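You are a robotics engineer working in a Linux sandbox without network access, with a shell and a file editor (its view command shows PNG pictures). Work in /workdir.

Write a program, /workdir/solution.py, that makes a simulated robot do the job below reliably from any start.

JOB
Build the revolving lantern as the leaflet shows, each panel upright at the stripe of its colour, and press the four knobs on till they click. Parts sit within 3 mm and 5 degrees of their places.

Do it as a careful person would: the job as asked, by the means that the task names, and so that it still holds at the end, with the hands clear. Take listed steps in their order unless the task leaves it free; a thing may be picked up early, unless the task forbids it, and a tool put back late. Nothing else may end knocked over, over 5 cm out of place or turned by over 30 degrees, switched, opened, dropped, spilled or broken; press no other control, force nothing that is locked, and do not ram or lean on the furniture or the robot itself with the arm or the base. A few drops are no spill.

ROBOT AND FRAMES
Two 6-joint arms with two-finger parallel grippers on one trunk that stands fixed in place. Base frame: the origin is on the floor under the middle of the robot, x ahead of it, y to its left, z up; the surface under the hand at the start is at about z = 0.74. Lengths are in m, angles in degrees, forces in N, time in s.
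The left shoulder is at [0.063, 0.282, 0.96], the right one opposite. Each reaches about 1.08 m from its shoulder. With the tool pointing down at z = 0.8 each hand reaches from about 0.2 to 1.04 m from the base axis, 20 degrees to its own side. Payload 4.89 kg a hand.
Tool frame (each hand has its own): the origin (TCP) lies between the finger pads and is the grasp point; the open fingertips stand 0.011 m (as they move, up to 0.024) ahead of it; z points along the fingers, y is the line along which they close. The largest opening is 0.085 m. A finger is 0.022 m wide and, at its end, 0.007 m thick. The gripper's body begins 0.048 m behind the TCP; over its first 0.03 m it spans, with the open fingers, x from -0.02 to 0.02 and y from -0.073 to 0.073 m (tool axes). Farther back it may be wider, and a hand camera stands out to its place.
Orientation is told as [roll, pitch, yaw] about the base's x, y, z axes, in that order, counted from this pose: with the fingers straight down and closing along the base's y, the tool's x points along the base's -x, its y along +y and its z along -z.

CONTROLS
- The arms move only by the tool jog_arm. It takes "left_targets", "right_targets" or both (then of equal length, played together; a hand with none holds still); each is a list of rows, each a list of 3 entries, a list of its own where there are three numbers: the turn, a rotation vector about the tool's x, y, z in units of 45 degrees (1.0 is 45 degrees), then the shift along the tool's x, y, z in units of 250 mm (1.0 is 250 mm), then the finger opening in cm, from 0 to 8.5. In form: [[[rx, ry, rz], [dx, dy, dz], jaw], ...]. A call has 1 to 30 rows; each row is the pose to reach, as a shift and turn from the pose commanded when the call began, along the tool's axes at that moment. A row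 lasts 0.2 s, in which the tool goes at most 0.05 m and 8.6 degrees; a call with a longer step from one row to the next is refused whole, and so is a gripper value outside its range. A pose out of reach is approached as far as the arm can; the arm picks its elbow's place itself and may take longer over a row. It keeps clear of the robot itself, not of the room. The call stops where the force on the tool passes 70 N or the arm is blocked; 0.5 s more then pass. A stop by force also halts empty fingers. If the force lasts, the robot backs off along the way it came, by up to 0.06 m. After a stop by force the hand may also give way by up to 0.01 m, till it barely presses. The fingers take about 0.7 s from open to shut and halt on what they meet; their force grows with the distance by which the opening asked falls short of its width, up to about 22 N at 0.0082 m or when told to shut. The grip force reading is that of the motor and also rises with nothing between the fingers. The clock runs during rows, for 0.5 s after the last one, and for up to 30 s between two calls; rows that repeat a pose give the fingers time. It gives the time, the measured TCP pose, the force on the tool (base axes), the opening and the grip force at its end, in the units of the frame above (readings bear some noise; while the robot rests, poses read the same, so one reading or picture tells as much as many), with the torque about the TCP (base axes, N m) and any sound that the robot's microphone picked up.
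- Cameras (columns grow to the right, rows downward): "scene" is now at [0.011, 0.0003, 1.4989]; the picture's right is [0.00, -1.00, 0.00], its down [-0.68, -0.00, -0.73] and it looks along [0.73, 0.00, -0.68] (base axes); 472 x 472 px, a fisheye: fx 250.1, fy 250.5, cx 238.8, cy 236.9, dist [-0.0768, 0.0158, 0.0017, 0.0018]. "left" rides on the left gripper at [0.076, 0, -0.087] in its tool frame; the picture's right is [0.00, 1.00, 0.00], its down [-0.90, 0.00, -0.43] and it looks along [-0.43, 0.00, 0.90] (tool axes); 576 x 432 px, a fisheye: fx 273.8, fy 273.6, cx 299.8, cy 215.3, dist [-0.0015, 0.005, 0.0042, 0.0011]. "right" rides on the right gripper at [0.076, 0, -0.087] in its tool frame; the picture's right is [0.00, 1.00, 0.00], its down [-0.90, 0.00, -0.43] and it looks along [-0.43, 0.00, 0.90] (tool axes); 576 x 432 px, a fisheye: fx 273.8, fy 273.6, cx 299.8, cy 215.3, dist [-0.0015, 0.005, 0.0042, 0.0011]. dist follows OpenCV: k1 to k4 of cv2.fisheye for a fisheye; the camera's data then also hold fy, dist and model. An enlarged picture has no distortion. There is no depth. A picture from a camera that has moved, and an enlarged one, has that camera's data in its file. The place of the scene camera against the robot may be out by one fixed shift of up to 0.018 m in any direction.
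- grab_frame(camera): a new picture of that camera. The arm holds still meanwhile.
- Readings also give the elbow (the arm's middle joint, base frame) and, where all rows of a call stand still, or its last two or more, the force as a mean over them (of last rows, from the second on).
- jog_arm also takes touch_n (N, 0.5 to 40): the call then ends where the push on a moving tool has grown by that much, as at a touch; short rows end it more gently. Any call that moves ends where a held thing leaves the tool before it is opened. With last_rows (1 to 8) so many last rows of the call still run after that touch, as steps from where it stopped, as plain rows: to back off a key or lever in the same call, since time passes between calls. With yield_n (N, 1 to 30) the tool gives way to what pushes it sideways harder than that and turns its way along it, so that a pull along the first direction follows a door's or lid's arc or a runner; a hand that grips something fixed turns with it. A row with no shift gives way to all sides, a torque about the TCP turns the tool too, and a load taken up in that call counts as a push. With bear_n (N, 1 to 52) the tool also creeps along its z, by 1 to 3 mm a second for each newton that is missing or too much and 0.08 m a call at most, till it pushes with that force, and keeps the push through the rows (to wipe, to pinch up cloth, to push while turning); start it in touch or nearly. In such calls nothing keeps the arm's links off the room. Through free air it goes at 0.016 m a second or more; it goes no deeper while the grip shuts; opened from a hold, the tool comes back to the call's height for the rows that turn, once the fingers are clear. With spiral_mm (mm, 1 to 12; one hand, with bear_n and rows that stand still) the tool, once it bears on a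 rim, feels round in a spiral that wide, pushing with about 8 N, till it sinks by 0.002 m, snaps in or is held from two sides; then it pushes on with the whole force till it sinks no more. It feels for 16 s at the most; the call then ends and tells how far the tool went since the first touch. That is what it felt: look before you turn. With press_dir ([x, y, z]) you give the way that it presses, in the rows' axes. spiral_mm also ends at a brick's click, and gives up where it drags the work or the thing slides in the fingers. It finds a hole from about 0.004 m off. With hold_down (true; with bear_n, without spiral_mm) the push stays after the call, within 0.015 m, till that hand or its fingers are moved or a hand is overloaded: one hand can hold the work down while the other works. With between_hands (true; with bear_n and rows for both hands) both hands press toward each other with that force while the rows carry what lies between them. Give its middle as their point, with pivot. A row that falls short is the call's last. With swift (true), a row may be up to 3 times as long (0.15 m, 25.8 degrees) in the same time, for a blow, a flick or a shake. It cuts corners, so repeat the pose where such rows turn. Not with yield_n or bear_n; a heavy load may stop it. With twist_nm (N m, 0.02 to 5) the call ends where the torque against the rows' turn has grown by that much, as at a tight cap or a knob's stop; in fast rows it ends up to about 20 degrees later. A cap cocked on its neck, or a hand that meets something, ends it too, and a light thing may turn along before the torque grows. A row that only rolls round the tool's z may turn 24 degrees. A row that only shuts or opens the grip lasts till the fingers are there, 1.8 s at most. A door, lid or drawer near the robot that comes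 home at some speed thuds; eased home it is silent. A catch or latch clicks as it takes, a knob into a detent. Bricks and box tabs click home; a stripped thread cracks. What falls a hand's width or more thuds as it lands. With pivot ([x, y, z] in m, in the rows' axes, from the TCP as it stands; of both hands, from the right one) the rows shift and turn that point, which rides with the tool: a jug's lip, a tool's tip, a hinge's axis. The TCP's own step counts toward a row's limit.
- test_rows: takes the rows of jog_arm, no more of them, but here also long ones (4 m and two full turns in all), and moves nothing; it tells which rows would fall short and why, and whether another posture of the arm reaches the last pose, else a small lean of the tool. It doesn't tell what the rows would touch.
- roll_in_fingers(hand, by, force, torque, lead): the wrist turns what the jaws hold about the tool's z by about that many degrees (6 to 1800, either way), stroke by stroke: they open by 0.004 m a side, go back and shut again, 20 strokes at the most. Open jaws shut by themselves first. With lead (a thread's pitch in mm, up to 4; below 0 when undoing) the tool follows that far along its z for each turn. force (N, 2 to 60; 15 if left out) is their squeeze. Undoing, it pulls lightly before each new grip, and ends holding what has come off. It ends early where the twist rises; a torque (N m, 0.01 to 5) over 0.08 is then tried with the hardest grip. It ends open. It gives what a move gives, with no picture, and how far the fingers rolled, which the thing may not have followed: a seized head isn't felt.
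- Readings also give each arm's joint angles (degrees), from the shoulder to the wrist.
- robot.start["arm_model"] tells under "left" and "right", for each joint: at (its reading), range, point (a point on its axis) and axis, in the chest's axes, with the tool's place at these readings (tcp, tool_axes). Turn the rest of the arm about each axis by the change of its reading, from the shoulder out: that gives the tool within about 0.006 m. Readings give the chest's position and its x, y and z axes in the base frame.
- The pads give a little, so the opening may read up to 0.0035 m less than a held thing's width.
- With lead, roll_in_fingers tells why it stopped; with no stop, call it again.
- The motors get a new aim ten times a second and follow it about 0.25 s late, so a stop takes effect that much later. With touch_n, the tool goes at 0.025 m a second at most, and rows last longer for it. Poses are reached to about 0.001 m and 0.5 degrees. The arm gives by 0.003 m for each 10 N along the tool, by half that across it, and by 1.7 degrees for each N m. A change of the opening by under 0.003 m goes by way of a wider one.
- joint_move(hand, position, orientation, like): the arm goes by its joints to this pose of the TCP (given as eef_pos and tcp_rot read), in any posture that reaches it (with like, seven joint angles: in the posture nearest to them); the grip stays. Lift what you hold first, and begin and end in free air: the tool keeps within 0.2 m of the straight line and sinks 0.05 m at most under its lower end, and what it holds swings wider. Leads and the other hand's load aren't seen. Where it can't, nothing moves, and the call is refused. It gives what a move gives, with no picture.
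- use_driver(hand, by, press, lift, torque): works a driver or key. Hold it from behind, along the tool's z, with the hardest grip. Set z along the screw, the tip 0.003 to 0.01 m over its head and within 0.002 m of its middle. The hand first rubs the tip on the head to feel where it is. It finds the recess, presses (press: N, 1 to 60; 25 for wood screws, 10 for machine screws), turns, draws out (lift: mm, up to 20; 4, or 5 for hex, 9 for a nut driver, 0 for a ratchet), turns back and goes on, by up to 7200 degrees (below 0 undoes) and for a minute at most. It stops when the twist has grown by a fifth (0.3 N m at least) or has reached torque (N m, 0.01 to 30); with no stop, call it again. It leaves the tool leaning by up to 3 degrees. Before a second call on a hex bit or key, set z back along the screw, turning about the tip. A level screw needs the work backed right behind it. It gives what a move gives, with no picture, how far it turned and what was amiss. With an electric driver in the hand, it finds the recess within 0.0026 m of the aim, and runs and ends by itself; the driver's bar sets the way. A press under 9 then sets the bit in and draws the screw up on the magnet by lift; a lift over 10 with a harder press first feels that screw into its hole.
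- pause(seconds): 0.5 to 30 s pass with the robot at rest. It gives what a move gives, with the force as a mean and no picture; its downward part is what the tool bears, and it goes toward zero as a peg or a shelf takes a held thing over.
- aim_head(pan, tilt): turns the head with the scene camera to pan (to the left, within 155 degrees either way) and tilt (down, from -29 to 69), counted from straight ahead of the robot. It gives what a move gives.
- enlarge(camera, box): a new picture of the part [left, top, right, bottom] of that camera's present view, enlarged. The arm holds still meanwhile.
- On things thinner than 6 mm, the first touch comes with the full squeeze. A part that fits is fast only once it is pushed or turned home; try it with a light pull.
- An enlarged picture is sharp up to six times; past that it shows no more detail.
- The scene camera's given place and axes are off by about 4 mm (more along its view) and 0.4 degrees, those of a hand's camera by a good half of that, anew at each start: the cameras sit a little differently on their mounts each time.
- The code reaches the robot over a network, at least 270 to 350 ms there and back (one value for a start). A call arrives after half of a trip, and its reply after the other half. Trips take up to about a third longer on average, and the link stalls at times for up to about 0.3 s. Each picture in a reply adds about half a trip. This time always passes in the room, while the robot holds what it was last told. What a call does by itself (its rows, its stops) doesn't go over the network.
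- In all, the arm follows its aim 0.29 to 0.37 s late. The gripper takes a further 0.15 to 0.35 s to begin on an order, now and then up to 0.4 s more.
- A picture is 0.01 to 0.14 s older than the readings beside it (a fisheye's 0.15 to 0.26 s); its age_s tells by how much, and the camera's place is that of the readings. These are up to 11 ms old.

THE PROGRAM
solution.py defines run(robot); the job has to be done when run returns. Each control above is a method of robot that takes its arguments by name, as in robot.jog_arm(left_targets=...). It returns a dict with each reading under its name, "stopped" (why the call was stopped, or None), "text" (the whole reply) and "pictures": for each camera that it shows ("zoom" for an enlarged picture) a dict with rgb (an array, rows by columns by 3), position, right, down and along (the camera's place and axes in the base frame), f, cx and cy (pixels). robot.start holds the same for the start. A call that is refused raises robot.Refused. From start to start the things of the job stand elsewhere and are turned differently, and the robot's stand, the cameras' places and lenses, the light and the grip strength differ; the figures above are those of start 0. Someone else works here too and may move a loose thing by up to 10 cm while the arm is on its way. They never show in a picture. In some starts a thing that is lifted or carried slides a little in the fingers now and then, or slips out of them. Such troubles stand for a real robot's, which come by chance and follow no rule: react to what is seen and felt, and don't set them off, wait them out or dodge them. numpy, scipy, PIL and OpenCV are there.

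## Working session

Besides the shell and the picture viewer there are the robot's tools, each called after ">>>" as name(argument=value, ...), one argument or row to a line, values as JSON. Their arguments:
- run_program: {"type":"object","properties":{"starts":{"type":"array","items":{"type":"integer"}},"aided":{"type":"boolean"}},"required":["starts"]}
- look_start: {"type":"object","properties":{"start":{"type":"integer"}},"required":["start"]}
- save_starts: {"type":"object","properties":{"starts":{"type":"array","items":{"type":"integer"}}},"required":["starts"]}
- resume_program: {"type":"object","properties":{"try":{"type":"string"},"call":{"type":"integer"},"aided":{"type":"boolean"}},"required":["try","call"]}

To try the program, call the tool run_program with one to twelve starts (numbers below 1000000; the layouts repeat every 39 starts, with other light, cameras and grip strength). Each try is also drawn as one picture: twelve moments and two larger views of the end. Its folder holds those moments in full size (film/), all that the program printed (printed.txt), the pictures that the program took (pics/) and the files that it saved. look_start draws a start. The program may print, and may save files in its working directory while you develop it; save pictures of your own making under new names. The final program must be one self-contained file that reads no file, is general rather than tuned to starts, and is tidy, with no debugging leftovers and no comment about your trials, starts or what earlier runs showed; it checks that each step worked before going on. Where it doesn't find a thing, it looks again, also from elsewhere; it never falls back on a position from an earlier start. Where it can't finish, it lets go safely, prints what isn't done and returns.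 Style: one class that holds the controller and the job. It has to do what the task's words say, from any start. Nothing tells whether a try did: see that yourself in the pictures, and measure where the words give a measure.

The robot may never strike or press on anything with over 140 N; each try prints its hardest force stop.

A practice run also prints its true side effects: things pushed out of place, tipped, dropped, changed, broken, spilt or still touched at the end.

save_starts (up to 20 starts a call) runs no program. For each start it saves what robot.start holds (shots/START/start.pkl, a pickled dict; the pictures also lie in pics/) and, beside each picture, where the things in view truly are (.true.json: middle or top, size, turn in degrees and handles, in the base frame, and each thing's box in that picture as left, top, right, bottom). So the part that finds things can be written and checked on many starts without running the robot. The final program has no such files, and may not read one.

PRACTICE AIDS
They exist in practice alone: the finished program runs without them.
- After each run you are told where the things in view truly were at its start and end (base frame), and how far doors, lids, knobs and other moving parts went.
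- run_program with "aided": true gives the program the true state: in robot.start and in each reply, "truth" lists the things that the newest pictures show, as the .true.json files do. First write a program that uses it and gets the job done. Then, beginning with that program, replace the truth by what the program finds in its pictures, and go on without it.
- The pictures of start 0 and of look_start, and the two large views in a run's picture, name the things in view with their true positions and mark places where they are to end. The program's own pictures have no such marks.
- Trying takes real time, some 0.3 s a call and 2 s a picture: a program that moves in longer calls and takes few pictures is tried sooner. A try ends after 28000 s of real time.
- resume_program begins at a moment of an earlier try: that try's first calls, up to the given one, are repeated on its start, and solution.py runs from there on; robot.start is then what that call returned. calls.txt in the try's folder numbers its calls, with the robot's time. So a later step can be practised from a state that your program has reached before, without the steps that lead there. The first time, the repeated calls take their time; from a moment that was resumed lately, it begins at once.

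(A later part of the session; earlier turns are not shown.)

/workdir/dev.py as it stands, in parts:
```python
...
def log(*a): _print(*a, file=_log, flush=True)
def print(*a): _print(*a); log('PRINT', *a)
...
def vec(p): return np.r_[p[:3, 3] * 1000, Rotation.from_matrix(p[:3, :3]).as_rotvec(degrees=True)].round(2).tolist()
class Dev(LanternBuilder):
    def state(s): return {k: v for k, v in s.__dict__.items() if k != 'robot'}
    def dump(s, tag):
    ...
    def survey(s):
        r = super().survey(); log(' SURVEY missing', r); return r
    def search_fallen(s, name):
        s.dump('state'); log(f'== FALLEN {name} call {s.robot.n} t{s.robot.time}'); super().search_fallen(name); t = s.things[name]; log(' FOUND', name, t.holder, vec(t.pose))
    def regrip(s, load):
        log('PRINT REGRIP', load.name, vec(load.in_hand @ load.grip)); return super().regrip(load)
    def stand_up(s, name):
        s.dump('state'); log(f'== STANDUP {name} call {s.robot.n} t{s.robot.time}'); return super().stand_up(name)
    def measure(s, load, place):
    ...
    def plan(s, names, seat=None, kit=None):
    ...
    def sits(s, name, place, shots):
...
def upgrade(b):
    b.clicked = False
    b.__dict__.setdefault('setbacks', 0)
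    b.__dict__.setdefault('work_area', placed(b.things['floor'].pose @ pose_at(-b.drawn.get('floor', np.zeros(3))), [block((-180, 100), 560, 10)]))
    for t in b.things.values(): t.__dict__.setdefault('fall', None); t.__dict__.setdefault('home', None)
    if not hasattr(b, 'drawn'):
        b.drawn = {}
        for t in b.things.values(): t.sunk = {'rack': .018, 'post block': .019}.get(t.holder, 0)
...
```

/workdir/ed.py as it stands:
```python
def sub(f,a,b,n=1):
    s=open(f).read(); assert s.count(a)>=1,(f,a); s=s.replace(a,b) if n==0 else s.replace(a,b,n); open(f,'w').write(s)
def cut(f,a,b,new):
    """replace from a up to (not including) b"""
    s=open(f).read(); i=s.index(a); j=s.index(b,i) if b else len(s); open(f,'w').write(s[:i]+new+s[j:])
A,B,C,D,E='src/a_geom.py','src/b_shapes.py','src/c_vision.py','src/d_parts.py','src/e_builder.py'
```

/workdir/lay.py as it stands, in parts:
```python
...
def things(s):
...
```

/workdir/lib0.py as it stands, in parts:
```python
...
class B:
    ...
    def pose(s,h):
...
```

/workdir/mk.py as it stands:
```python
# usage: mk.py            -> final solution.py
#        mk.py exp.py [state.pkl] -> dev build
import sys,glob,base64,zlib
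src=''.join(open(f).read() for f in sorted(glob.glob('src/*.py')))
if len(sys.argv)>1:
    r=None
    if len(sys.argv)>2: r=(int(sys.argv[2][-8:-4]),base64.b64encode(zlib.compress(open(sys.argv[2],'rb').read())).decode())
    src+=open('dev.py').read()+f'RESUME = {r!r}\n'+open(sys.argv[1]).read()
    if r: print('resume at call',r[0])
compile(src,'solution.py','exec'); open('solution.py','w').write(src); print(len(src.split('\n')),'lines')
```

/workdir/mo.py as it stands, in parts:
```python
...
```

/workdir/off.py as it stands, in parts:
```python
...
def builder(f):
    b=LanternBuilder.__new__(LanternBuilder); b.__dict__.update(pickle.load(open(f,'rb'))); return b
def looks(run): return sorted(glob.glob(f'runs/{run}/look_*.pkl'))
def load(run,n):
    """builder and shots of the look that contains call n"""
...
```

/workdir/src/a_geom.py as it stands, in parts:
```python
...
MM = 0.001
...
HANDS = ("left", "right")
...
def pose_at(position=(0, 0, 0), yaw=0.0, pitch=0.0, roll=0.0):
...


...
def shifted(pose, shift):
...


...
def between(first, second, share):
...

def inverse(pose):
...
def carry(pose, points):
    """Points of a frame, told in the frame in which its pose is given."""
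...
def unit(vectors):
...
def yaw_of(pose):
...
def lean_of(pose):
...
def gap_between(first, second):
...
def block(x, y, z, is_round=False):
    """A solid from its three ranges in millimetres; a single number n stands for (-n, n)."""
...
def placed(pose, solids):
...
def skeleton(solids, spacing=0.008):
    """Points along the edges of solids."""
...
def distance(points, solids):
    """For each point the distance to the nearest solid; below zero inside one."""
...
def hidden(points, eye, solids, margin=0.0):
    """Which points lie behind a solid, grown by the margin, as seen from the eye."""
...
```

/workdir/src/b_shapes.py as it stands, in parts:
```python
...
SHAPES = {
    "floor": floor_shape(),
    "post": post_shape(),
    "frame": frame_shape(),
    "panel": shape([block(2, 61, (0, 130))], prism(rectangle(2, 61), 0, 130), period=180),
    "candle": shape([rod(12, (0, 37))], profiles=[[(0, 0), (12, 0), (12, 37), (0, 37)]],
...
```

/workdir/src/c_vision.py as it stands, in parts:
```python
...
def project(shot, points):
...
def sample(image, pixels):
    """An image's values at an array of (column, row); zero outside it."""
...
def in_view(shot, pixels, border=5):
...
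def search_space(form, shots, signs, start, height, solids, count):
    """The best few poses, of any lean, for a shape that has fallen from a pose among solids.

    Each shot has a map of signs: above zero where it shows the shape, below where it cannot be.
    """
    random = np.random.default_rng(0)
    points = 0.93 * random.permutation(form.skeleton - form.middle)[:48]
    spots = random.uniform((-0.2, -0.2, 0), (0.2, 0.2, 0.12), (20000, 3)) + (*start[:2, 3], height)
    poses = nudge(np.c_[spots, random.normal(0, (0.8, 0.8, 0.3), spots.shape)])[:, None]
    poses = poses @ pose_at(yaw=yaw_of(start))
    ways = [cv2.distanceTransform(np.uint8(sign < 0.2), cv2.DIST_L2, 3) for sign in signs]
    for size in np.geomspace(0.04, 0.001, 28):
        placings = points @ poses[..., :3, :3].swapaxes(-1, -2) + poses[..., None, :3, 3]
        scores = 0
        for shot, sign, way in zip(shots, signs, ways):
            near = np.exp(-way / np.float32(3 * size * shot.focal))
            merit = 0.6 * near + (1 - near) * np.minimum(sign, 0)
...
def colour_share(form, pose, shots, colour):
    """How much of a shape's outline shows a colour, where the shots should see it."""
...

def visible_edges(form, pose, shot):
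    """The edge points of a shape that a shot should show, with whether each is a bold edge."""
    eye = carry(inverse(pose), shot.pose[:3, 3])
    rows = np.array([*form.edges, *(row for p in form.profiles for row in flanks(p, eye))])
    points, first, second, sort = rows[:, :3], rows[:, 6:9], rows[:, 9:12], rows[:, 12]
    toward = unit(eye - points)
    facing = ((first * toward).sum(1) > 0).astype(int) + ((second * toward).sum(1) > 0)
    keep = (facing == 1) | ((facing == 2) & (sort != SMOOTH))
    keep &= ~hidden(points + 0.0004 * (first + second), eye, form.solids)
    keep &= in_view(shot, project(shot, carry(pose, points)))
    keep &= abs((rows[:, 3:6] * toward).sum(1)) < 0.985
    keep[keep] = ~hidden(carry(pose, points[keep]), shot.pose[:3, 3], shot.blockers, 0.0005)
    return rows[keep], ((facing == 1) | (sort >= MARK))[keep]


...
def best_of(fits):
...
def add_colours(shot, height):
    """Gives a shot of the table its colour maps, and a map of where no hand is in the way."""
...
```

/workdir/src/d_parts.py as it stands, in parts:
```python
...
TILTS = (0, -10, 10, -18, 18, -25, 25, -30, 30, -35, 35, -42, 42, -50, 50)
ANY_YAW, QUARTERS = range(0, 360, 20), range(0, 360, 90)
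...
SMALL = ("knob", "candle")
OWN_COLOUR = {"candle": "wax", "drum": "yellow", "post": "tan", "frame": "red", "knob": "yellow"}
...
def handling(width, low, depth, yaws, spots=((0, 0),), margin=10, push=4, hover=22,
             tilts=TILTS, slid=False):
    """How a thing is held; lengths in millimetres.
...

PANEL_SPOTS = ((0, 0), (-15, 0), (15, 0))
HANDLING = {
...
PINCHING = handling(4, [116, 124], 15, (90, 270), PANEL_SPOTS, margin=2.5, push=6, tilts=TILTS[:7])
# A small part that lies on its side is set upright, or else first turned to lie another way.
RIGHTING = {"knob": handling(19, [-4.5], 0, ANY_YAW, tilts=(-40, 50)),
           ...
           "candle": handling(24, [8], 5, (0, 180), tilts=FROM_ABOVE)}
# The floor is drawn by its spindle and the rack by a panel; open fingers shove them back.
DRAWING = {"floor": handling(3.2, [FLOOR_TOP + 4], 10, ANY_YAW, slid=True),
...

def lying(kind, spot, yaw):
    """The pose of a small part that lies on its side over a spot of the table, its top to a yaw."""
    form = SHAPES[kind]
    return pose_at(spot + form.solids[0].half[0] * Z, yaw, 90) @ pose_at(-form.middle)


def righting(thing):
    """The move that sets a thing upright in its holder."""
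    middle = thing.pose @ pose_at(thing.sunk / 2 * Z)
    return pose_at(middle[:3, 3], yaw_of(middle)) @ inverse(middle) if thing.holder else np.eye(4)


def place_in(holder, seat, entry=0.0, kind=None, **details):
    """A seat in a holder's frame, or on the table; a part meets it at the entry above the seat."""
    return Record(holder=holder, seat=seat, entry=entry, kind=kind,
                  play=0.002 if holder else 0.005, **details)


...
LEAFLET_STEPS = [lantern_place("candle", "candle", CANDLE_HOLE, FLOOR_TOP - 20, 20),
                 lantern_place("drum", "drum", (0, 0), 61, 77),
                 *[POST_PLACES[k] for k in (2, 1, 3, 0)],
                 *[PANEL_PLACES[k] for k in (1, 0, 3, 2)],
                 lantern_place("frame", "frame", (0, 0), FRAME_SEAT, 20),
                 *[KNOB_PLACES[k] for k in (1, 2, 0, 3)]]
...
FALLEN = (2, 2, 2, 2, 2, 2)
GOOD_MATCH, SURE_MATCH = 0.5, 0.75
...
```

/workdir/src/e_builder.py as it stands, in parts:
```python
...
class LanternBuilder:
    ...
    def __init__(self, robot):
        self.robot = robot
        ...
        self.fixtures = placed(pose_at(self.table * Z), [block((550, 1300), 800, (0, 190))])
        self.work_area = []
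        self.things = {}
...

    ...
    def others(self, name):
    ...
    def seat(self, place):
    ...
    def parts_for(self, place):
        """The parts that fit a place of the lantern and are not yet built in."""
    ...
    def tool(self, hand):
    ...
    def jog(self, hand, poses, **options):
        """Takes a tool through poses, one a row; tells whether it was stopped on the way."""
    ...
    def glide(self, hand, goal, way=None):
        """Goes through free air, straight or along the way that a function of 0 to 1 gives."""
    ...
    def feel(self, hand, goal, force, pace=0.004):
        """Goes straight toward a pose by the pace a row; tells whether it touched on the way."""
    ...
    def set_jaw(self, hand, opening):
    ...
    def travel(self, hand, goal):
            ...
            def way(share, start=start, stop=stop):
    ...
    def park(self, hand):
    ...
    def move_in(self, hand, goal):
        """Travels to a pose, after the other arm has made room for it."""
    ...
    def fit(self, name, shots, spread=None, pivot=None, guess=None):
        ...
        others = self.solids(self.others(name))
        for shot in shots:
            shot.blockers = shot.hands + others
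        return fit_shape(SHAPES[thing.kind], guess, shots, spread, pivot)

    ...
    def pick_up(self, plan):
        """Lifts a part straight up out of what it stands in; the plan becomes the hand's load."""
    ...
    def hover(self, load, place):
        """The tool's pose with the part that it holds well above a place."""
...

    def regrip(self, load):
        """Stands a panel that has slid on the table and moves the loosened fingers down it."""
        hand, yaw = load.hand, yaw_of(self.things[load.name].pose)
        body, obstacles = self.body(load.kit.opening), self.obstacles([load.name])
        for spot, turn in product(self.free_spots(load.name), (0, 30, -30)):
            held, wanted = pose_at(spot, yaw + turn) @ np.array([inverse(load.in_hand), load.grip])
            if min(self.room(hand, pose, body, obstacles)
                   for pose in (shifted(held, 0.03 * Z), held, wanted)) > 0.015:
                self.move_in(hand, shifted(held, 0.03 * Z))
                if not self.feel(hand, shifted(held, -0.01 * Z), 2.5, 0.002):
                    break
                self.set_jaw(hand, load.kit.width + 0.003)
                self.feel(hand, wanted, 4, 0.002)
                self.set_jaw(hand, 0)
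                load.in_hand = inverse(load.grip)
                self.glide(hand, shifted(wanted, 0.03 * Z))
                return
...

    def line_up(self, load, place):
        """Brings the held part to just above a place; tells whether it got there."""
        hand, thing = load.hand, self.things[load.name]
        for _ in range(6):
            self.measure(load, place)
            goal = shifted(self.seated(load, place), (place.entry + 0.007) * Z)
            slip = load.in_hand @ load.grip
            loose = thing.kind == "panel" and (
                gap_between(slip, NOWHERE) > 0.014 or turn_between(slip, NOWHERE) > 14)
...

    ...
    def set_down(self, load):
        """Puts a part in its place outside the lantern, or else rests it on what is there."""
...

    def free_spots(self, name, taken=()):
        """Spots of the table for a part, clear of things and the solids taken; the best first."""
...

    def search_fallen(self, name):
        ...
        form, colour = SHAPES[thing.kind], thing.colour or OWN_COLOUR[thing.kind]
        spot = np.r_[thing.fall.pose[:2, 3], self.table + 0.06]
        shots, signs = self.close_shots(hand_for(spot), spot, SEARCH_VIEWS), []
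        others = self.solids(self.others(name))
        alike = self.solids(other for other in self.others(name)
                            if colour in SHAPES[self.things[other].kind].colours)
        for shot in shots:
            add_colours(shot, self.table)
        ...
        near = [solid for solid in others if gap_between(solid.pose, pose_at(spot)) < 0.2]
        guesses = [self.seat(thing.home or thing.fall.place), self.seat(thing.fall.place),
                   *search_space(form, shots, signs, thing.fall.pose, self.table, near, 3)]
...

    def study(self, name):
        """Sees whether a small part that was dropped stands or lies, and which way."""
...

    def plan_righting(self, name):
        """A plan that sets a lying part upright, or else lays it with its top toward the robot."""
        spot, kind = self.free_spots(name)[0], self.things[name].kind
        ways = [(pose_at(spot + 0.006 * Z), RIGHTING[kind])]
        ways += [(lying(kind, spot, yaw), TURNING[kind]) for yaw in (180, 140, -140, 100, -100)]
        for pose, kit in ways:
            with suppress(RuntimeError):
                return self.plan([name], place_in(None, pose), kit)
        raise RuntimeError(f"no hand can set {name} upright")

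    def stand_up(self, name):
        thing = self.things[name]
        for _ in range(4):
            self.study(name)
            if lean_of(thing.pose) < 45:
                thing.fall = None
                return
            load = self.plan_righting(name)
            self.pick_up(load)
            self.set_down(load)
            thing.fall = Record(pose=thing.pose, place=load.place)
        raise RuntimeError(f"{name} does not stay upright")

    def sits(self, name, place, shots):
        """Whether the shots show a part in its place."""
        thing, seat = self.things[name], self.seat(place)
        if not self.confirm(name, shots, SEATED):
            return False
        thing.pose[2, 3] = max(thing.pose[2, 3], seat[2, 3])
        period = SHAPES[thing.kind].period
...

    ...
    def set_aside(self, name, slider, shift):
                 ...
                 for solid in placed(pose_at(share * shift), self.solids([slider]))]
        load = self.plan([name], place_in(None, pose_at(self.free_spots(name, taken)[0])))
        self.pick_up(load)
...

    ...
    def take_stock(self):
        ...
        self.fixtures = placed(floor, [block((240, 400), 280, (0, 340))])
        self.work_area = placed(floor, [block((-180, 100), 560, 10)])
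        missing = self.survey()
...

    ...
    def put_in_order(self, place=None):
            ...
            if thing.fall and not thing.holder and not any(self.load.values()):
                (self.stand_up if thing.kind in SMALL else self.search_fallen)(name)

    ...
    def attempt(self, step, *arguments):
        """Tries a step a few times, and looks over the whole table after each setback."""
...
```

View /workdir/v.jpg

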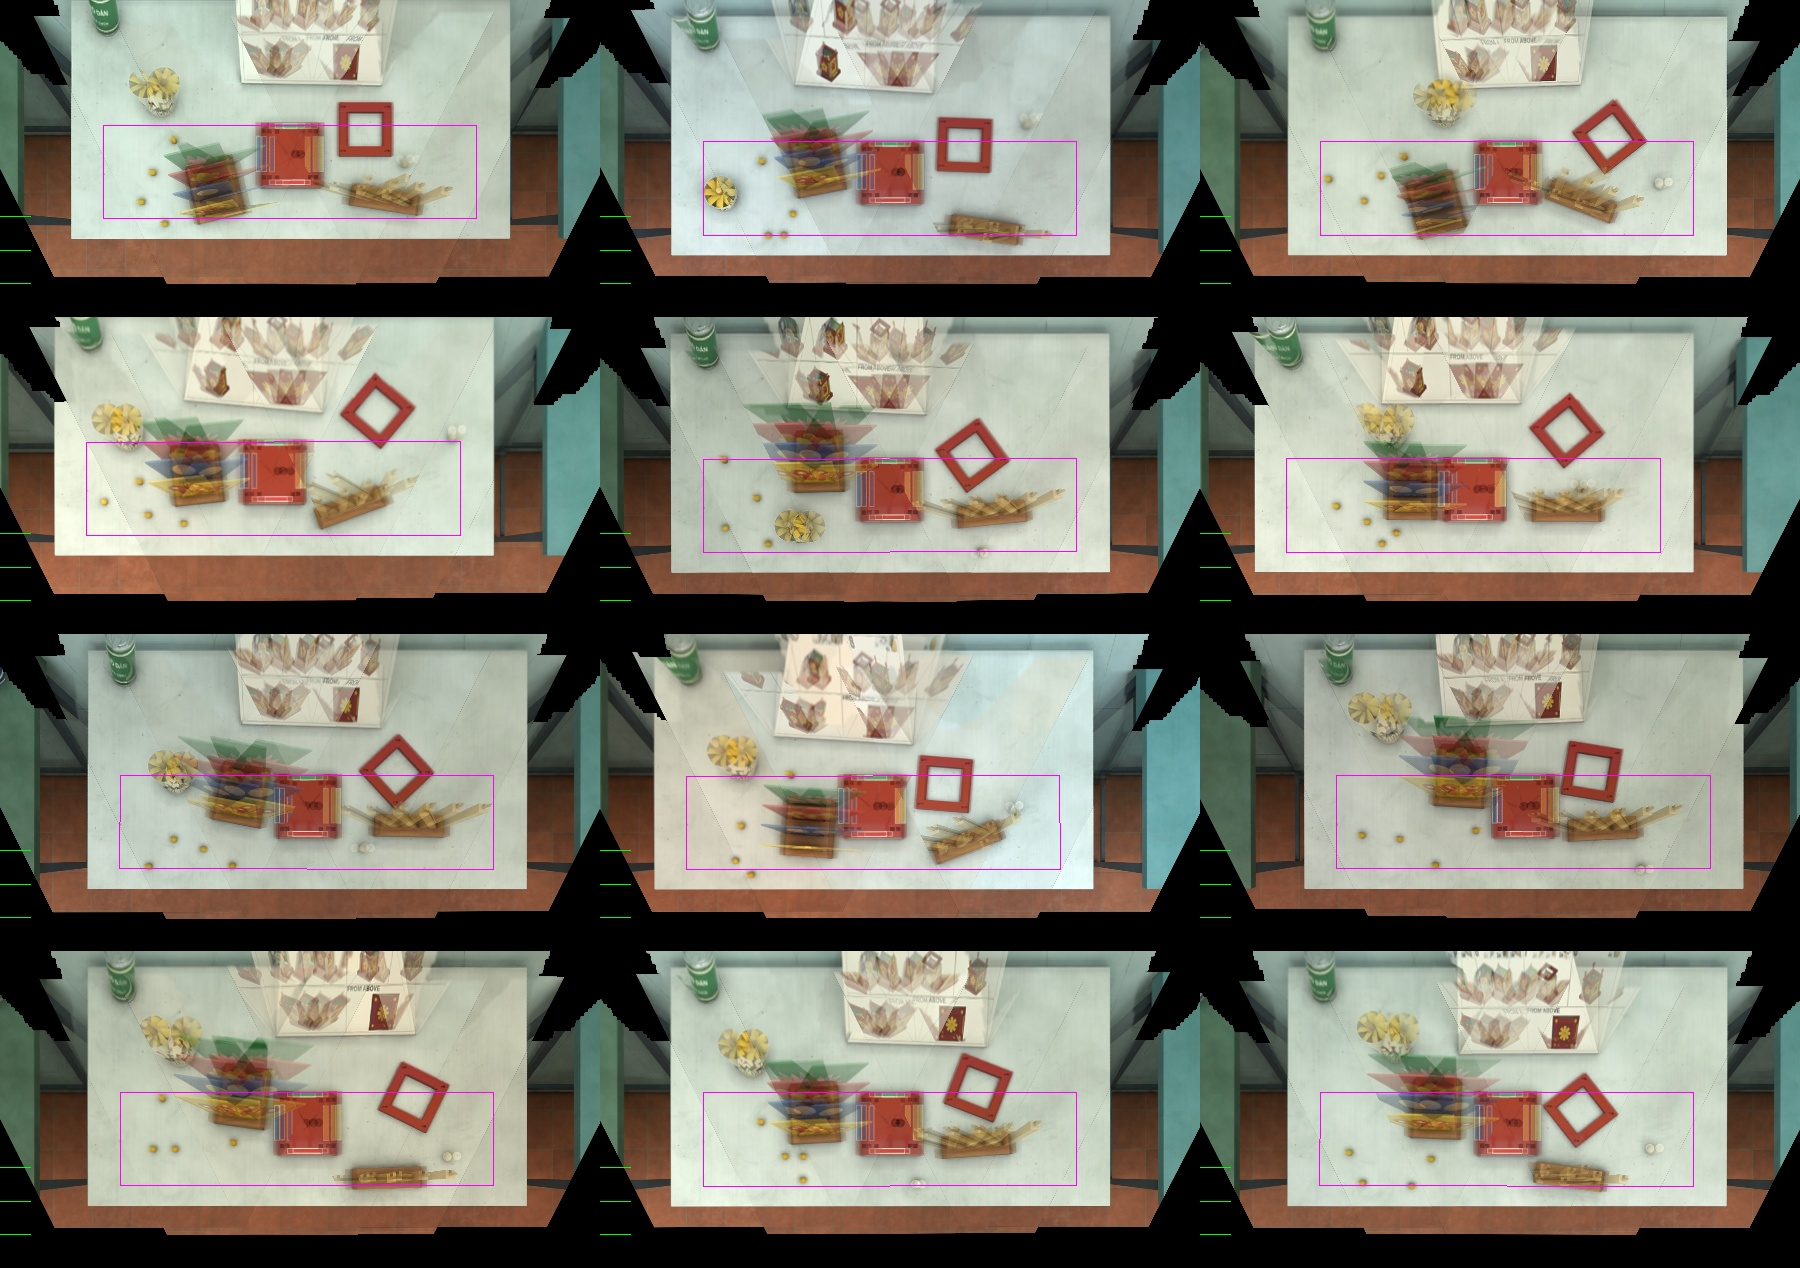

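```bash
cd /workdir; cat > p3.py <<'EOF'
from ed import *
cut(E,'''    def free_spots(self''','''    def search_fallen''','''    def free_spots(self, name, taken=(), turns=(0,)):
        """Poses for a part on the table, clear of things and the solids taken; the best first."""
        thing, area = self.things[name], self.work_area
        ticks = [np.arange(-half, half + MM, 0.02) for half in area.half[:2]]
        poses = np.array([pose_at(carry(area.pose, (x, y, 0)), yaw_of(thing.pose) + turn)
                          for x, y, turn in product(*ticks, turns)])
        foot = np.unique(skeleton(SHAPES[thing.kind].solids, 0.03) * (1, 1, 0), axis=0)
        feet = (foot @ poses[:, :3, :3].swapaxes(1, 2) + poses[:, None, :3, 3]).reshape(-1, 3)
        room, outside = [distance(feet, solids).reshape(len(poses), -1)
                         for solids in ([*self.solids(self.others(name)), *taken], [area])]
        free = (room.min(1) > 0.04) & (outside.max(1) < 0.025)
        if not free.any():
            raise RuntimeError(f"there is no free spot for {name}")
        cost = (np.linalg.norm((poses - thing.pose)[:, :2, 3], axis=1)
                - 2 * np.minimum(room.min(1), 0.08) + 2 * np.maximum(poses[:, 0, 3] - 0.82, 0))
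        return poses[free][cost[free].argsort()]

''')
sub(E,"self.work_area = []","self.work_area = None")
sub(E,"self.work_area = placed(floor, [block((-180, 100), 560, 10)])","self.work_area, = placed(floor, [block((-180, 100), 560, 10)])")
sub(E,"self.free_spots(name)[0],","self.free_spots(name)[0, :3, 3],")
sub(E,"pose_at(self.free_spots(name, taken)[0])","pose_at(self.free_spots(name, taken)[0, :3, 3])")
cut(E,'''    def regrip(self''','''    def line_up''','''    def regrip(self, load):
        """Stands a panel that has slid on the table and moves the loosened fingers down it."""
        hand, body, obstacles = load.hand, self.body(load.kit.opening), self.obstacles([load.name])
        for spot in self.free_spots(load.name, turns=range(0, 360, 45)):
            held, wanted = spot @ inverse(load.in_hand), spot @ load.grip
            above = shifted(held, 0.03 * Z)
            if all(self.room(hand, pose, body, obstacles) > 0.015 for pose in (above, wanted)):
                self.move_in(hand, above)
                if self.feel(hand, shifted(held, -0.01 * Z), 2.5, 0.002):
                    self.set_jaw(hand, load.kit.width + 0.003)
                    self.feel(hand, wanted, 4, 0.002)
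                    self.set_jaw(hand, 0)
                    load.in_hand = inverse(load.grip)
                return self.glide(hand, shifted(self.aim[hand], 0.03 * Z))

''')
sub(E,'''        for _ in range(6):
            self.measure(load, place)''','''        for count in range(6):
            self.measure(load, place)''')
sub(E,'''            loose = thing.kind == "panel" and (''','''            loose = thing.kind == "panel" and count < 3 and (''')
sub('dev.py',"    for t in b.things.values(): t.__dict__.setdefault('fall'","    if isinstance(b.work_area, list): b.work_area = b.work_area[0] if b.work_area else None\n    for t in b.things.values(): t.__dict__.setdefault('fall'")
sub('off.py',"b.__dict__.update(pickle.load(open(f,'rb'))); return b","b.__dict__.update(pickle.load(open(f,'rb')))\n    if isinstance(getattr(b,'work_area',0),list): b.work_area=b.work_area[0] if b.work_area else None\n    return b")
EOF
python p3.py; cat > t31.py <<'EOF'
from off import *
b=builder(sorted(glob.glob('runs/038_start20/end_*.pkl'))[0]); load=b.load['left']
t=time.time(); sp=b.free_spots(load.name,turns=range(0,360,45)); print(len(sp),time.time()-t)
body, obstacles = b.body(load.kit.opening), b.obstacles([load.name]); n=0
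for k,s in enumerate(sp):
    r=b.room('left',s@load.grip,body,obstacles)
    if r>.015: print(k,vec(s),r); n+=1
    if n>4: break
print(time.time()-t)
EOF
python t31.py
```

```text
1388 0.9854588508605957
0 [645.05, -29.66, 739.51, -0.0, -0.0, 0.49] 0.016560953305278965
3 [645.08, -49.66, 739.51, -0.0, -0.0, -179.51] 0.019162862571968066
4 [645.03, -9.66, 739.51, -0.0, -0.0, 0.49] 0.027662172833031844
6 [645.1, -69.66, 739.51, -0.0, -0.0, -179.51] 0.034077637677225735
8 [645.0, 10.34, 739.51, -0.0, -0.0, 0.49] 0.032817047185985875
1.020637035369873
```

```bash
cd /workdir; cat runs/036_start27/printed.txt; grep "^==" runs/037_start27/log.txt | tr '\n' ';' | cut -c1-1200; echo; grep -n "enlarge" runs/036_start27/calls.txt | awk '{print $1}' | cut -d: -f1 | awk '$1>440' | tr '\n' ' ' | cut -c1-600; python mo.py 036_start27 470 12 4
```

```text
Setback: not in sight: knob 3.
Setback: frame slipped out of the fingers.
Setback: frame is not in sight.
Setback: frame is not in sight.
Setback: frame is not in sight.
Setback: frame is not in sight.
Giving up: the step 'mount' failed again and again.
Not built in: frame, yellow-green knob, green-blue knob, red-yellow knob, blue-red knob.

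442 443 446 447 460 461 466 483 486 489 493 496 499 503 507 512 515 519 522 526 529 533 537 542 545 549 552 555 559 562 565 569 573 578 581 585 588 591 595 598 601 605 609 614 617 623 636 
```

View /workdir/v.jpg

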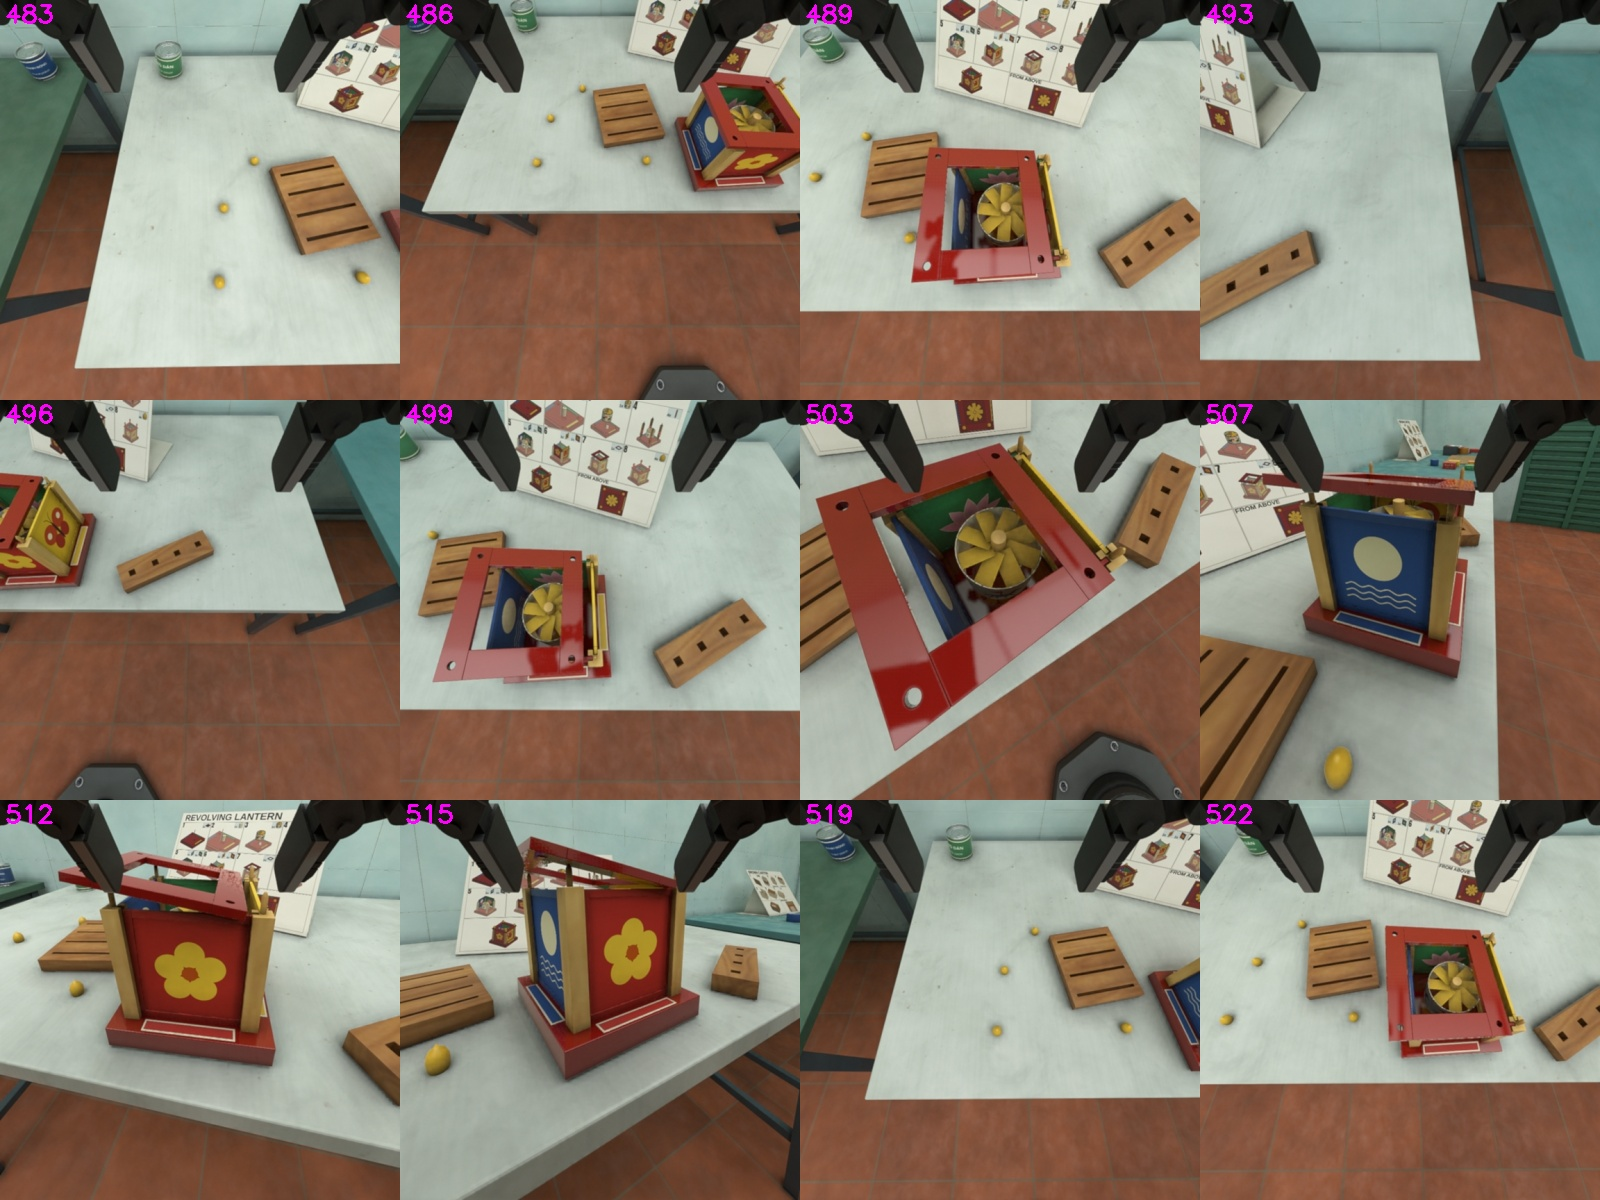

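```bash
cd /workdir; cat > p4.py <<'EOF'
from ed import *
sub(C,'''    spots = random.uniform((-0.2, -0.2, 0), (0.2, 0.2, 0.12), (20000, 3)) + (*start[:2, 3], height)
''','''    top = np.clip(carry(start, form.middle)[2] - height, 0.12, 0.22)
    spots = random.uniform((-0.2, -0.2, 0), (0.2, 0.2, top), (30000, 3)) + (*start[:2, 3], height)
''')
sub(E,'''        spot = np.r_[thing.fall.pose[:2, 3], self.table + 0.06]
''','''        spot = thing.fall.pose[:3, 3].copy()
        spot[2] = self.table + np.clip(0.6 * (spot[2] - self.table), 0.06, 0.12)
''')
sub(E,'''        alike = self.solids(other for other in self.others(name)
                            if colour in SHAPES[self.things[other].kind].colours)
''','''        alike = self.solids(other for other in self.others(name) if colour in (
            self.things[other].colour, *SHAPES[self.things[other].kind].colours))
''')
EOF
python p4.py; cat > xh.py <<'EOF'
# the frame is dropped on purpose over the lantern, again and again
def experiment(b):
    rng=np.random.default_rng(SEED); place=LEAFLET_STEPS[10]
    for k in range(5):
        b.built.pop('frame',None)
        try:
            load=b.plan(['frame'],place); b.pick_up(load); hand=load.hand
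            goal=shifted(b.hover(load,place),np.r_[rng.uniform(-.05,.01),rng.uniform(-.05,.05),.01]); b.move_in(hand,goal@pose_at(yaw=rng.uniform(-20,20)))
            log('PRINT DROPPING',vec(inverse(b.seat(place))@b.things['frame'].pose)); b.jaw[hand]=load.kit.width+.006; b.jog(hand,[b.aim[hand]]*3); b.set_jaw(hand,0)
        except RuntimeError as e: log('PRINT lay',e)
        b.survey(); b.attempt(b.mount,place)
    for h in HANDS: b.park(h)
EOF
grep "== MOUNT frame" runs/037_start21/log.txt; f=$(grep "== MOUNT frame" runs/037_start21/log.txt | awk '{printf "%04d",$5}'); (echo SEED=1; cat xh.py) > xh_.py; python mk.py xh_.py runs/037_start21/state_$f.pkl
```

```text
== MOUNT frame call 419 t1065.0
resume at call 419
1948 lines
```

>>> resume_program(
  try="037_start21",
  call=419,
)

```text
start 21: the program ran to its end; ended at 1651 s after 173 calls; force stops 0; side effects: lantern crown on the floor; picture: runs/039_start21/film.png
truly, at the start (base frame, m): stub candle middle [0.753, -0.449, 0.759], turned -162.0 degrees; picture drum middle [1.056, 0.314, 0.784], turned 7.0 degrees; grooved post middle [0.683, -0.129, 0.836], turned -98.0 degrees; grooved post middle [0.676, -0.18, 0.836], turned -98.0 degrees; grooved post middle [0.669, -0.232, 0.836], turned -98.0 degrees; grooved post middle [0.663, -0.283, 0.836], turned -98.0 degrees; red blossom panel middle [0.889, 0.192, 0.813], turned -92.0 degrees; yellow butterfly panel middle [0.805, 0.195, 0.813], turned -92.0 degrees; green lotus panel middle [0.931, 0.19, 0.813], turned -92.0 degrees; blue moon panel middle [0.847, 0.193, 0.813], turned -92.0 degrees; top frame middle [0.871, -0.238, 0.744], turned -142.0 degrees; corner knob middle [0.646, 0.266, 0.752], turned 133.0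 degrees; corner knob middle [0.655, 0.411, 0.752], turned 60.0 degrees; corner knob middle [0.726, 0.207, 0.752], turned -84.0 degrees; corner knob middle [0.745, 0.452, 0.752], turned -156.0 degrees; post block middle [0.673, -0.206, 0.755], turned -98.0 degrees
truly, at the end (base frame, m): stub candle middle [0.816, -0.043, 0.769], turned 166.0 degrees; picture drum middle [0.817, -0.019, 0.847], turned -24.0 degrees; grooved post middle [0.881, 0.047, 0.836], turned -180.0 degrees; grooved post middle [0.881, -0.084, 0.835], turned 91.0 degrees; grooved post middle [0.751, 0.047, 0.836], turned -90.0 degrees; grooved post middle [0.751, -0.085, 0.835], turned 0.0 degrees; red blossom panel middle [0.889, 0.192, 0.813], turned -92.0 degrees; yellow butterfly panel middle [0.844, -0.2, 0.742], turned -78.0 degrees; green lotus panel middle [0.931, 0.19, 0.813], turned -92.0 degrees; blue moon panel middle [0.815, 0.047, 0.835], turned 0.0 degrees; top frame middle [0.75, 0.037, 0.004], turned -28.0 degrees; corner knob middle [0.646, 0.266, 0.752], turned 133.0 degrees; corner knob middle [0.655, 0.411, 0.752], turned 60.0 degrees; corner knob middle [0.726, 0.207, 0.752], turned -84.0 degrees; corner knob middle [0.745, 0.452, 0.752], turned -156.0 degrees; lantern floor middle [0.816, -0.02, 0.808], turned -90.0 degrees
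Setback: frame is not in sight.
Setback: frame is not in sight.
Setback: frame is not in sight.
Setback: frame is not in sight.
Setback: frame is not in sight.
solution.py", line 1931, in run
    try: experiment(b)
         ~~~~~~~~~~^^^
  File "solution.py", line 1946, in experiment
    b.survey(); b.attempt(b.mount,place)
                ~~~~~~~~~^^^^^^^^^^^^^^^
  File "solution.py", line 1811, in attempt
    raise RuntimeError(f"the step '{step.__name__.replace('_', ' ')}' failed again and again")
RuntimeError: the step 'mount' failed again and again
```

```bash
cd /workdir; cat > p5.py <<'EOF'
from ed import *
cut(D,'''# A small part that lies on its side''','''# The floor is drawn''','''# A part that lies on its side is set upright, or else first taken out and laid another way.
RIGHTING = {"knob": handling(19, [-4.5], 0, ANY_YAW, tilts=(-40, 50)),
            "candle": handling(24, [6], 2, ANY_YAW, tilts=(-40, 50)),
            "post": handling(18, [105, 80], 5, QUARTERS, tilts=(-55, 55, -70, 70, -90, 90))}
TURNING = {"knob": turning("knob", 25), "candle": turning("candle", 42)}
''')
cut(D,'''def lying(kind''','''def righting(''','')
sub(D,'''PANEL_SPOTS = ''','''def lying(kind, spot, yaw):
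    """The pose of a part that lies on its side over a spot of the table, its top to a yaw."""
    form = SHAPES[kind]
    return pose_at(spot + form.solids[0].half[0] * Z, yaw, 90) @ pose_at(-form.middle)


def turning(kind, width):
    """How a small part that lies is held from above: across if there is room, else at any yaw."""
    kit = handling(width, [3], 8, range(0, 360, 15), margin=5, tilts=TILTS[:9])
    for grip in kit.grips:
        grip.pose = inverse(lying(kind, np.zeros(3), 0)) @ grip.pose
        grip.effort += 3 * abs(np.sin(np.radians(grip.yaw)))
        grip.style, grip.yaw = (grip.style, grip.yaw), 0
    return kit


PANEL_SPOTS = ''')
sub(C,'''def visible_edges(''','''def turn_to_grooves(pose, shots):
    """A post's pose, turned by quarters till its grooves lie where the shots show dark lines."""
    lines = np.array(list(product([9.1], (0, -6, 6), range(30, 145, 4)))) * MM
    turned, signs = [pose @ pose_at(yaw=yaw) for yaw in range(0, 360, 90)], np.zeros(4)
    for (k, side), shot in product(enumerate(turned), shots):
        points, eye = carry(side, lines), shot.pose[:3, 3]
        pixels = project(shot, points)
        seen = in_view(shot, pixels) & ~hidden(points, eye, shot.blockers, 0.001)
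        seen = (seen & (unit(eye - points) @ side[:3, 0] > 0.35)).reshape(3, -1).all(0)
        middle, *edges = sample(shot.image, pixels).sum(1).reshape(3, -1)[:, seen]
        signs[k] += np.clip(0.9 - middle / (np.mean(edges, axis=0) + 1), -0.1, 0.1).sum()
    return turned[np.argmax(signs + np.roll(signs, -1))]


def visible_edges(''')
cut(E,'''        alike = self.solids(other''','''        for shot in shots:
            add_colours(shot, self.table)''','''        alike = self.solids(other for other, like in self.things.items() if other != name and (
            colour in (like.colour, OWN_COLOUR.get(like.kind), *SHAPES[like.kind].colours)))
''')
cut(E,'''        guesses = [self.seat(thing.home or''','''    def study(self''','''        guesses = search_space(form, shots, signs, thing.fall.pose, self.table, near, 3)
        if thing.kind == "post":
            guesses += [guess @ pose_at(2 * form.middle, roll=180) for guess in guesses]
        guesses += [self.seat(thing.home or thing.fall.place), self.seat(thing.fall.place)]
        fits = [self.fit(name, shots, FALLEN, guess @ pose_at(form.middle), guess)
                for guess in guesses[::-1]]
        for fit in fits:
            fit.match *= colour_share(form, fit.pose, shots, colour) ** 0.5
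        if best_of(fits).match < GOOD_MATCH:
            raise RuntimeError(f"{name} is not in sight")
        thing.pose, place = best_of(fits).pose, thing.fall.place
        if thing.kind == "post" and lean_of(thing.pose) > 20:
            thing.pose = turn_to_grooves(thing.pose, shots)
        if place.holder == "floor" and gap_between(thing.pose, self.seat(place)) < 0.008:
            thing.holder, thing.sunk = place.holder, place.entry

''')
cut(E,'''    def plan_righting(self''','''    def sits(self''','''    def plan_righting(self, name):
        """A plan that sets a lying part upright, or else lays it with its top toward the robot."""
        spots, kind = self.free_spots(name)[:, :3, 3], self.things[name].kind
        for spot in spots[::len(spots) // 4 + 1]:
            if kind in SMALL:
                ways = [(pose_at(spot + 0.006 * Z), RIGHTING[kind])] + [
                    (lying(kind, spot, yaw), TURNING[kind]) for yaw in (180, 140, -140, 100, -100)]
            else:
                ways = [(pose_at(spot, yaw), RIGHTING[kind]) for yaw in range(0, 360, 45)]
            for pose, kit in ways:
                with suppress(RuntimeError):
                    return self.plan([name], place_in(None, pose), kit)
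        raise RuntimeError(f"no hand can set {name} upright")

    def recover(self, name):
        """Finds a part that was dropped, and stands it up if it cannot be used as it lies."""
        thing = self.things[name]
        for _ in range(4):
            (self.study if thing.kind in SMALL else self.search_fallen)(name)
            if lean_of(thing.pose) < 45 or thing.kind not in RIGHTING:
                thing.fall = None
                return
            load = self.plan_righting(name)
            self.pick_up(load)
            self.set_down(load)
            thing.fall = Record(pose=thing.pose, place=load.place)
        raise RuntimeError(f"{name} does not stay upright")

''')
sub(E,"(self.stand_up if thing.kind in SMALL else self.search_fallen)(name)","self.recover(name)")
sub('dev.py',"def stand_up(s, name):","def recover(s, name):")
sub('dev.py',"super().stand_up(name)","super().recover(name)")
EOF
python p5.py; cat > xp.py <<'EOF'
# posts are carried and dropped on purpose, then recovered and mounted
def experiment(b):
    rng=np.random.default_rng(int(b.tool('left')[0,3]*1e6))
    for s in (b.calibrate,b.take_stock,b.bring_rack_in_reach,b.bring_floor_in_reach): b.attempt(s)
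    for place in LEAFLET_STEPS[2:6]:
        try:
            load=b.plan(b.parts_for(place),place); b.pick_up(load); hand=load.hand; name=load.name
            goal=between(b.aim[hand],b.hover(load,place),rng.uniform(0,.5)**2*2)
            if gap_between(goal,b.aim[hand])>.03: b.travel(hand,goal)
            log('PRINT DROPPING',name,vec(b.things[name].pose)); b.jaw[hand]=load.kit.width+.006; b.jog(hand,[b.aim[hand]]*3); b.set_jaw(hand,0)
        except RuntimeError as e: log('PRINT lay',e)
        b.survey(); b.parts_for=lambda p: [name]
        try: b.attempt(b.mount,place)
        except RuntimeError as e: print(e); break
        finally: del b.parts_for
    for h in HANDS: b.park(h)
EOF
sed -i "s/if k != 'robot'}/if k not in ('robot', 'parts_for')}/" dev.py; python mk.py xp.py
```

```text
1983 lines
```

>>> run_program(
  starts=[3,8],
)

```text
start 3: the program ran to its end; ended at 1159 s after 401 calls; force stops 0; side effects: none; picture: runs/040_start3/film.png
truly, at the start (base frame, m): stub candle middle [0.985, -0.454, 0.759], turned 70.0 degrees; picture drum middle [0.989, 0.514, 0.784], turned 86.0 degrees; grooved post middle [0.75, -0.075, 0.836], turned -70.0 degrees; grooved post middle [0.767, -0.124, 0.836], turned -70.0 degrees; grooved post middle [0.785, -0.173, 0.836], turned -70.0 degrees; grooved post middle [0.803, -0.222, 0.836], turned -70.0 degrees; red blossom panel middle [0.89, 0.312, 0.813], turned -84.0 degrees; yellow butterfly panel middle [0.807, 0.303, 0.813], turned -84.0 degrees; green lotus panel middle [0.932, 0.316, 0.813], turned -84.0 degrees; blue moon panel middle [0.848, 0.307, 0.813], turned -84.0 degrees; top frame middle [1.065, -0.23, 0.744], turned -130.0 degrees; corner knob middle [0.755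, 0.455, 0.752], turned 172.0 degrees; corner knob middle [0.794, 0.588, 0.752], turned 175.0 degrees; corner knob middle [0.73, 0.349, 0.752], turned -98.0 degrees; corner knob middle [0.854, 0.481, 0.752], turned -101.0 degrees; post block middle [0.776, -0.148, 0.755], turned -70.0 degrees
truly, at the end (base frame, m): stub candle middle [0.985, -0.454, 0.759], turned 70.0 degrees; picture drum middle [0.989, 0.514, 0.784], turned 86.0 degrees; grooved post middle [0.832, 0.13, 0.835], turned -178.0 degrees; grooved post middle [0.702, 0.126, 0.835], turned -88.0 degrees; grooved post middle [0.706, -0.004, 0.835], turned 1.0 degrees; grooved post middle [0.836, 0.0, 0.835], turned 92.0 degrees; red blossom panel middle [0.89, 0.312, 0.813], turned -84.0 degrees; yellow butterfly panel middle [0.807, 0.303, 0.813], turned -84.0 degrees; green lotus panel middle [0.932, 0.316, 0.813], turned -84.0 degrees; blue moon panel middle [0.848, 0.307, 0.813], turned -84.0 degrees; top frame middle [1.065, -0.23, 0.744], turned -130.0 degrees; corner knob middle [0.755, 0.455, 0.752], turned 172.0 degrees; corner knob middle [0.794, 0.588, 0.752], turned 175.0 degrees; corner knob middle [0.73, 0.349, 0.752], turned -98.0 degrees; corner knob middle [0.854, 0.481, 0.752], turned -101.0 degrees
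Setback: post 3 is not where it was.

start 8: the program ran to its end; ended at 855 s after 279 calls; force stops 0; side effects: none; picture: runs/040_start8/film.png
truly, at the start (base frame, m): stub candle middle [0.837, -0.24, 0.759], turned 146.0 degrees; picture drum middle [0.991, 0.328, 0.784], turned 39.0 degrees; grooved post middle [0.767, -0.119, 0.836], turned -90.0 degrees; grooved post middle [0.767, -0.171, 0.836], turned -90.0 degrees; grooved post middle [0.767, -0.223, 0.836], turned -90.0 degrees; grooved post middle [0.766, -0.275, 0.836], turned -90.0 degrees; red blossom panel middle [0.844, 0.266, 0.813], turned -90.0 degrees; yellow butterfly panel middle [0.76, 0.267, 0.813], turned -90.0 degrees; green lotus panel middle [0.886, 0.266, 0.813], turned -90.0 degrees; blue moon panel middle [0.802, 0.266, 0.813], turned -90.0 degrees; top frame middle [1.007, -0.198, 0.744], turned -50.0 degrees; corner knob middle [0.702, 0.313, 0.752], turned -121.0 degrees; corner knob middle [0.671, 0.355, 0.752], turned 32.0 degrees; corner knob middle [0.736, 0.399, 0.752], turned -73.0 degrees; corner knob middle [0.782, 0.49, 0.752], turned 30.0 degrees; panel block middle [0.827, 0.266, 0.753], turned -90.0 degrees
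truly, at the end (base frame, m): stub candle middle [0.837, -0.24, 0.759], turned 146.0 degrees; picture drum middle [0.991, 0.328, 0.784], turned 39.0 degrees; grooved post middle [0.822, 0.145, 0.835], turned -179.0 degrees; grooved post middle [0.767, -0.169, 0.836], turned -90.0 degrees; grooved post middle [0.771, -0.216, 0.837], turned -90.0 degrees; grooved post middle [0.772, -0.251, 0.851], turned -117.0 degrees; red blossom panel middle [0.844, 0.266, 0.813], turned -90.0 degrees; yellow butterfly panel middle [0.76, 0.267, 0.813], turned -90.0 degrees; green lotus panel middle [0.886, 0.266, 0.813], turned -90.0 degrees; blue moon panel middle [0.802, 0.266, 0.813], turned -90.0 degrees; top frame middle [1.007, -0.198, 0.744], turned -50.0 degrees; corner knob middle [0.702, 0.313, 0.752], turned -121.0 degrees; corner knob middle [0.671, 0.355, 0.752], turned 32.0 degrees; corner knob middle [0.736, 0.399, 0.752], turned -73.0 degrees; corner knob middle [0.782, 0.49, 0.752], turned 30.0 degrees
Setback: post 0 is not where it was.
Setback: no hand can bring post 0 to where it belongs.
Setback: no hand can bring post 0 to where it belongs.
Setback: no hand can bring post 0 to where it belongs.
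Setback: no hand can bring post 0 to where it belongs.
the step 'mount' failed again and again
```

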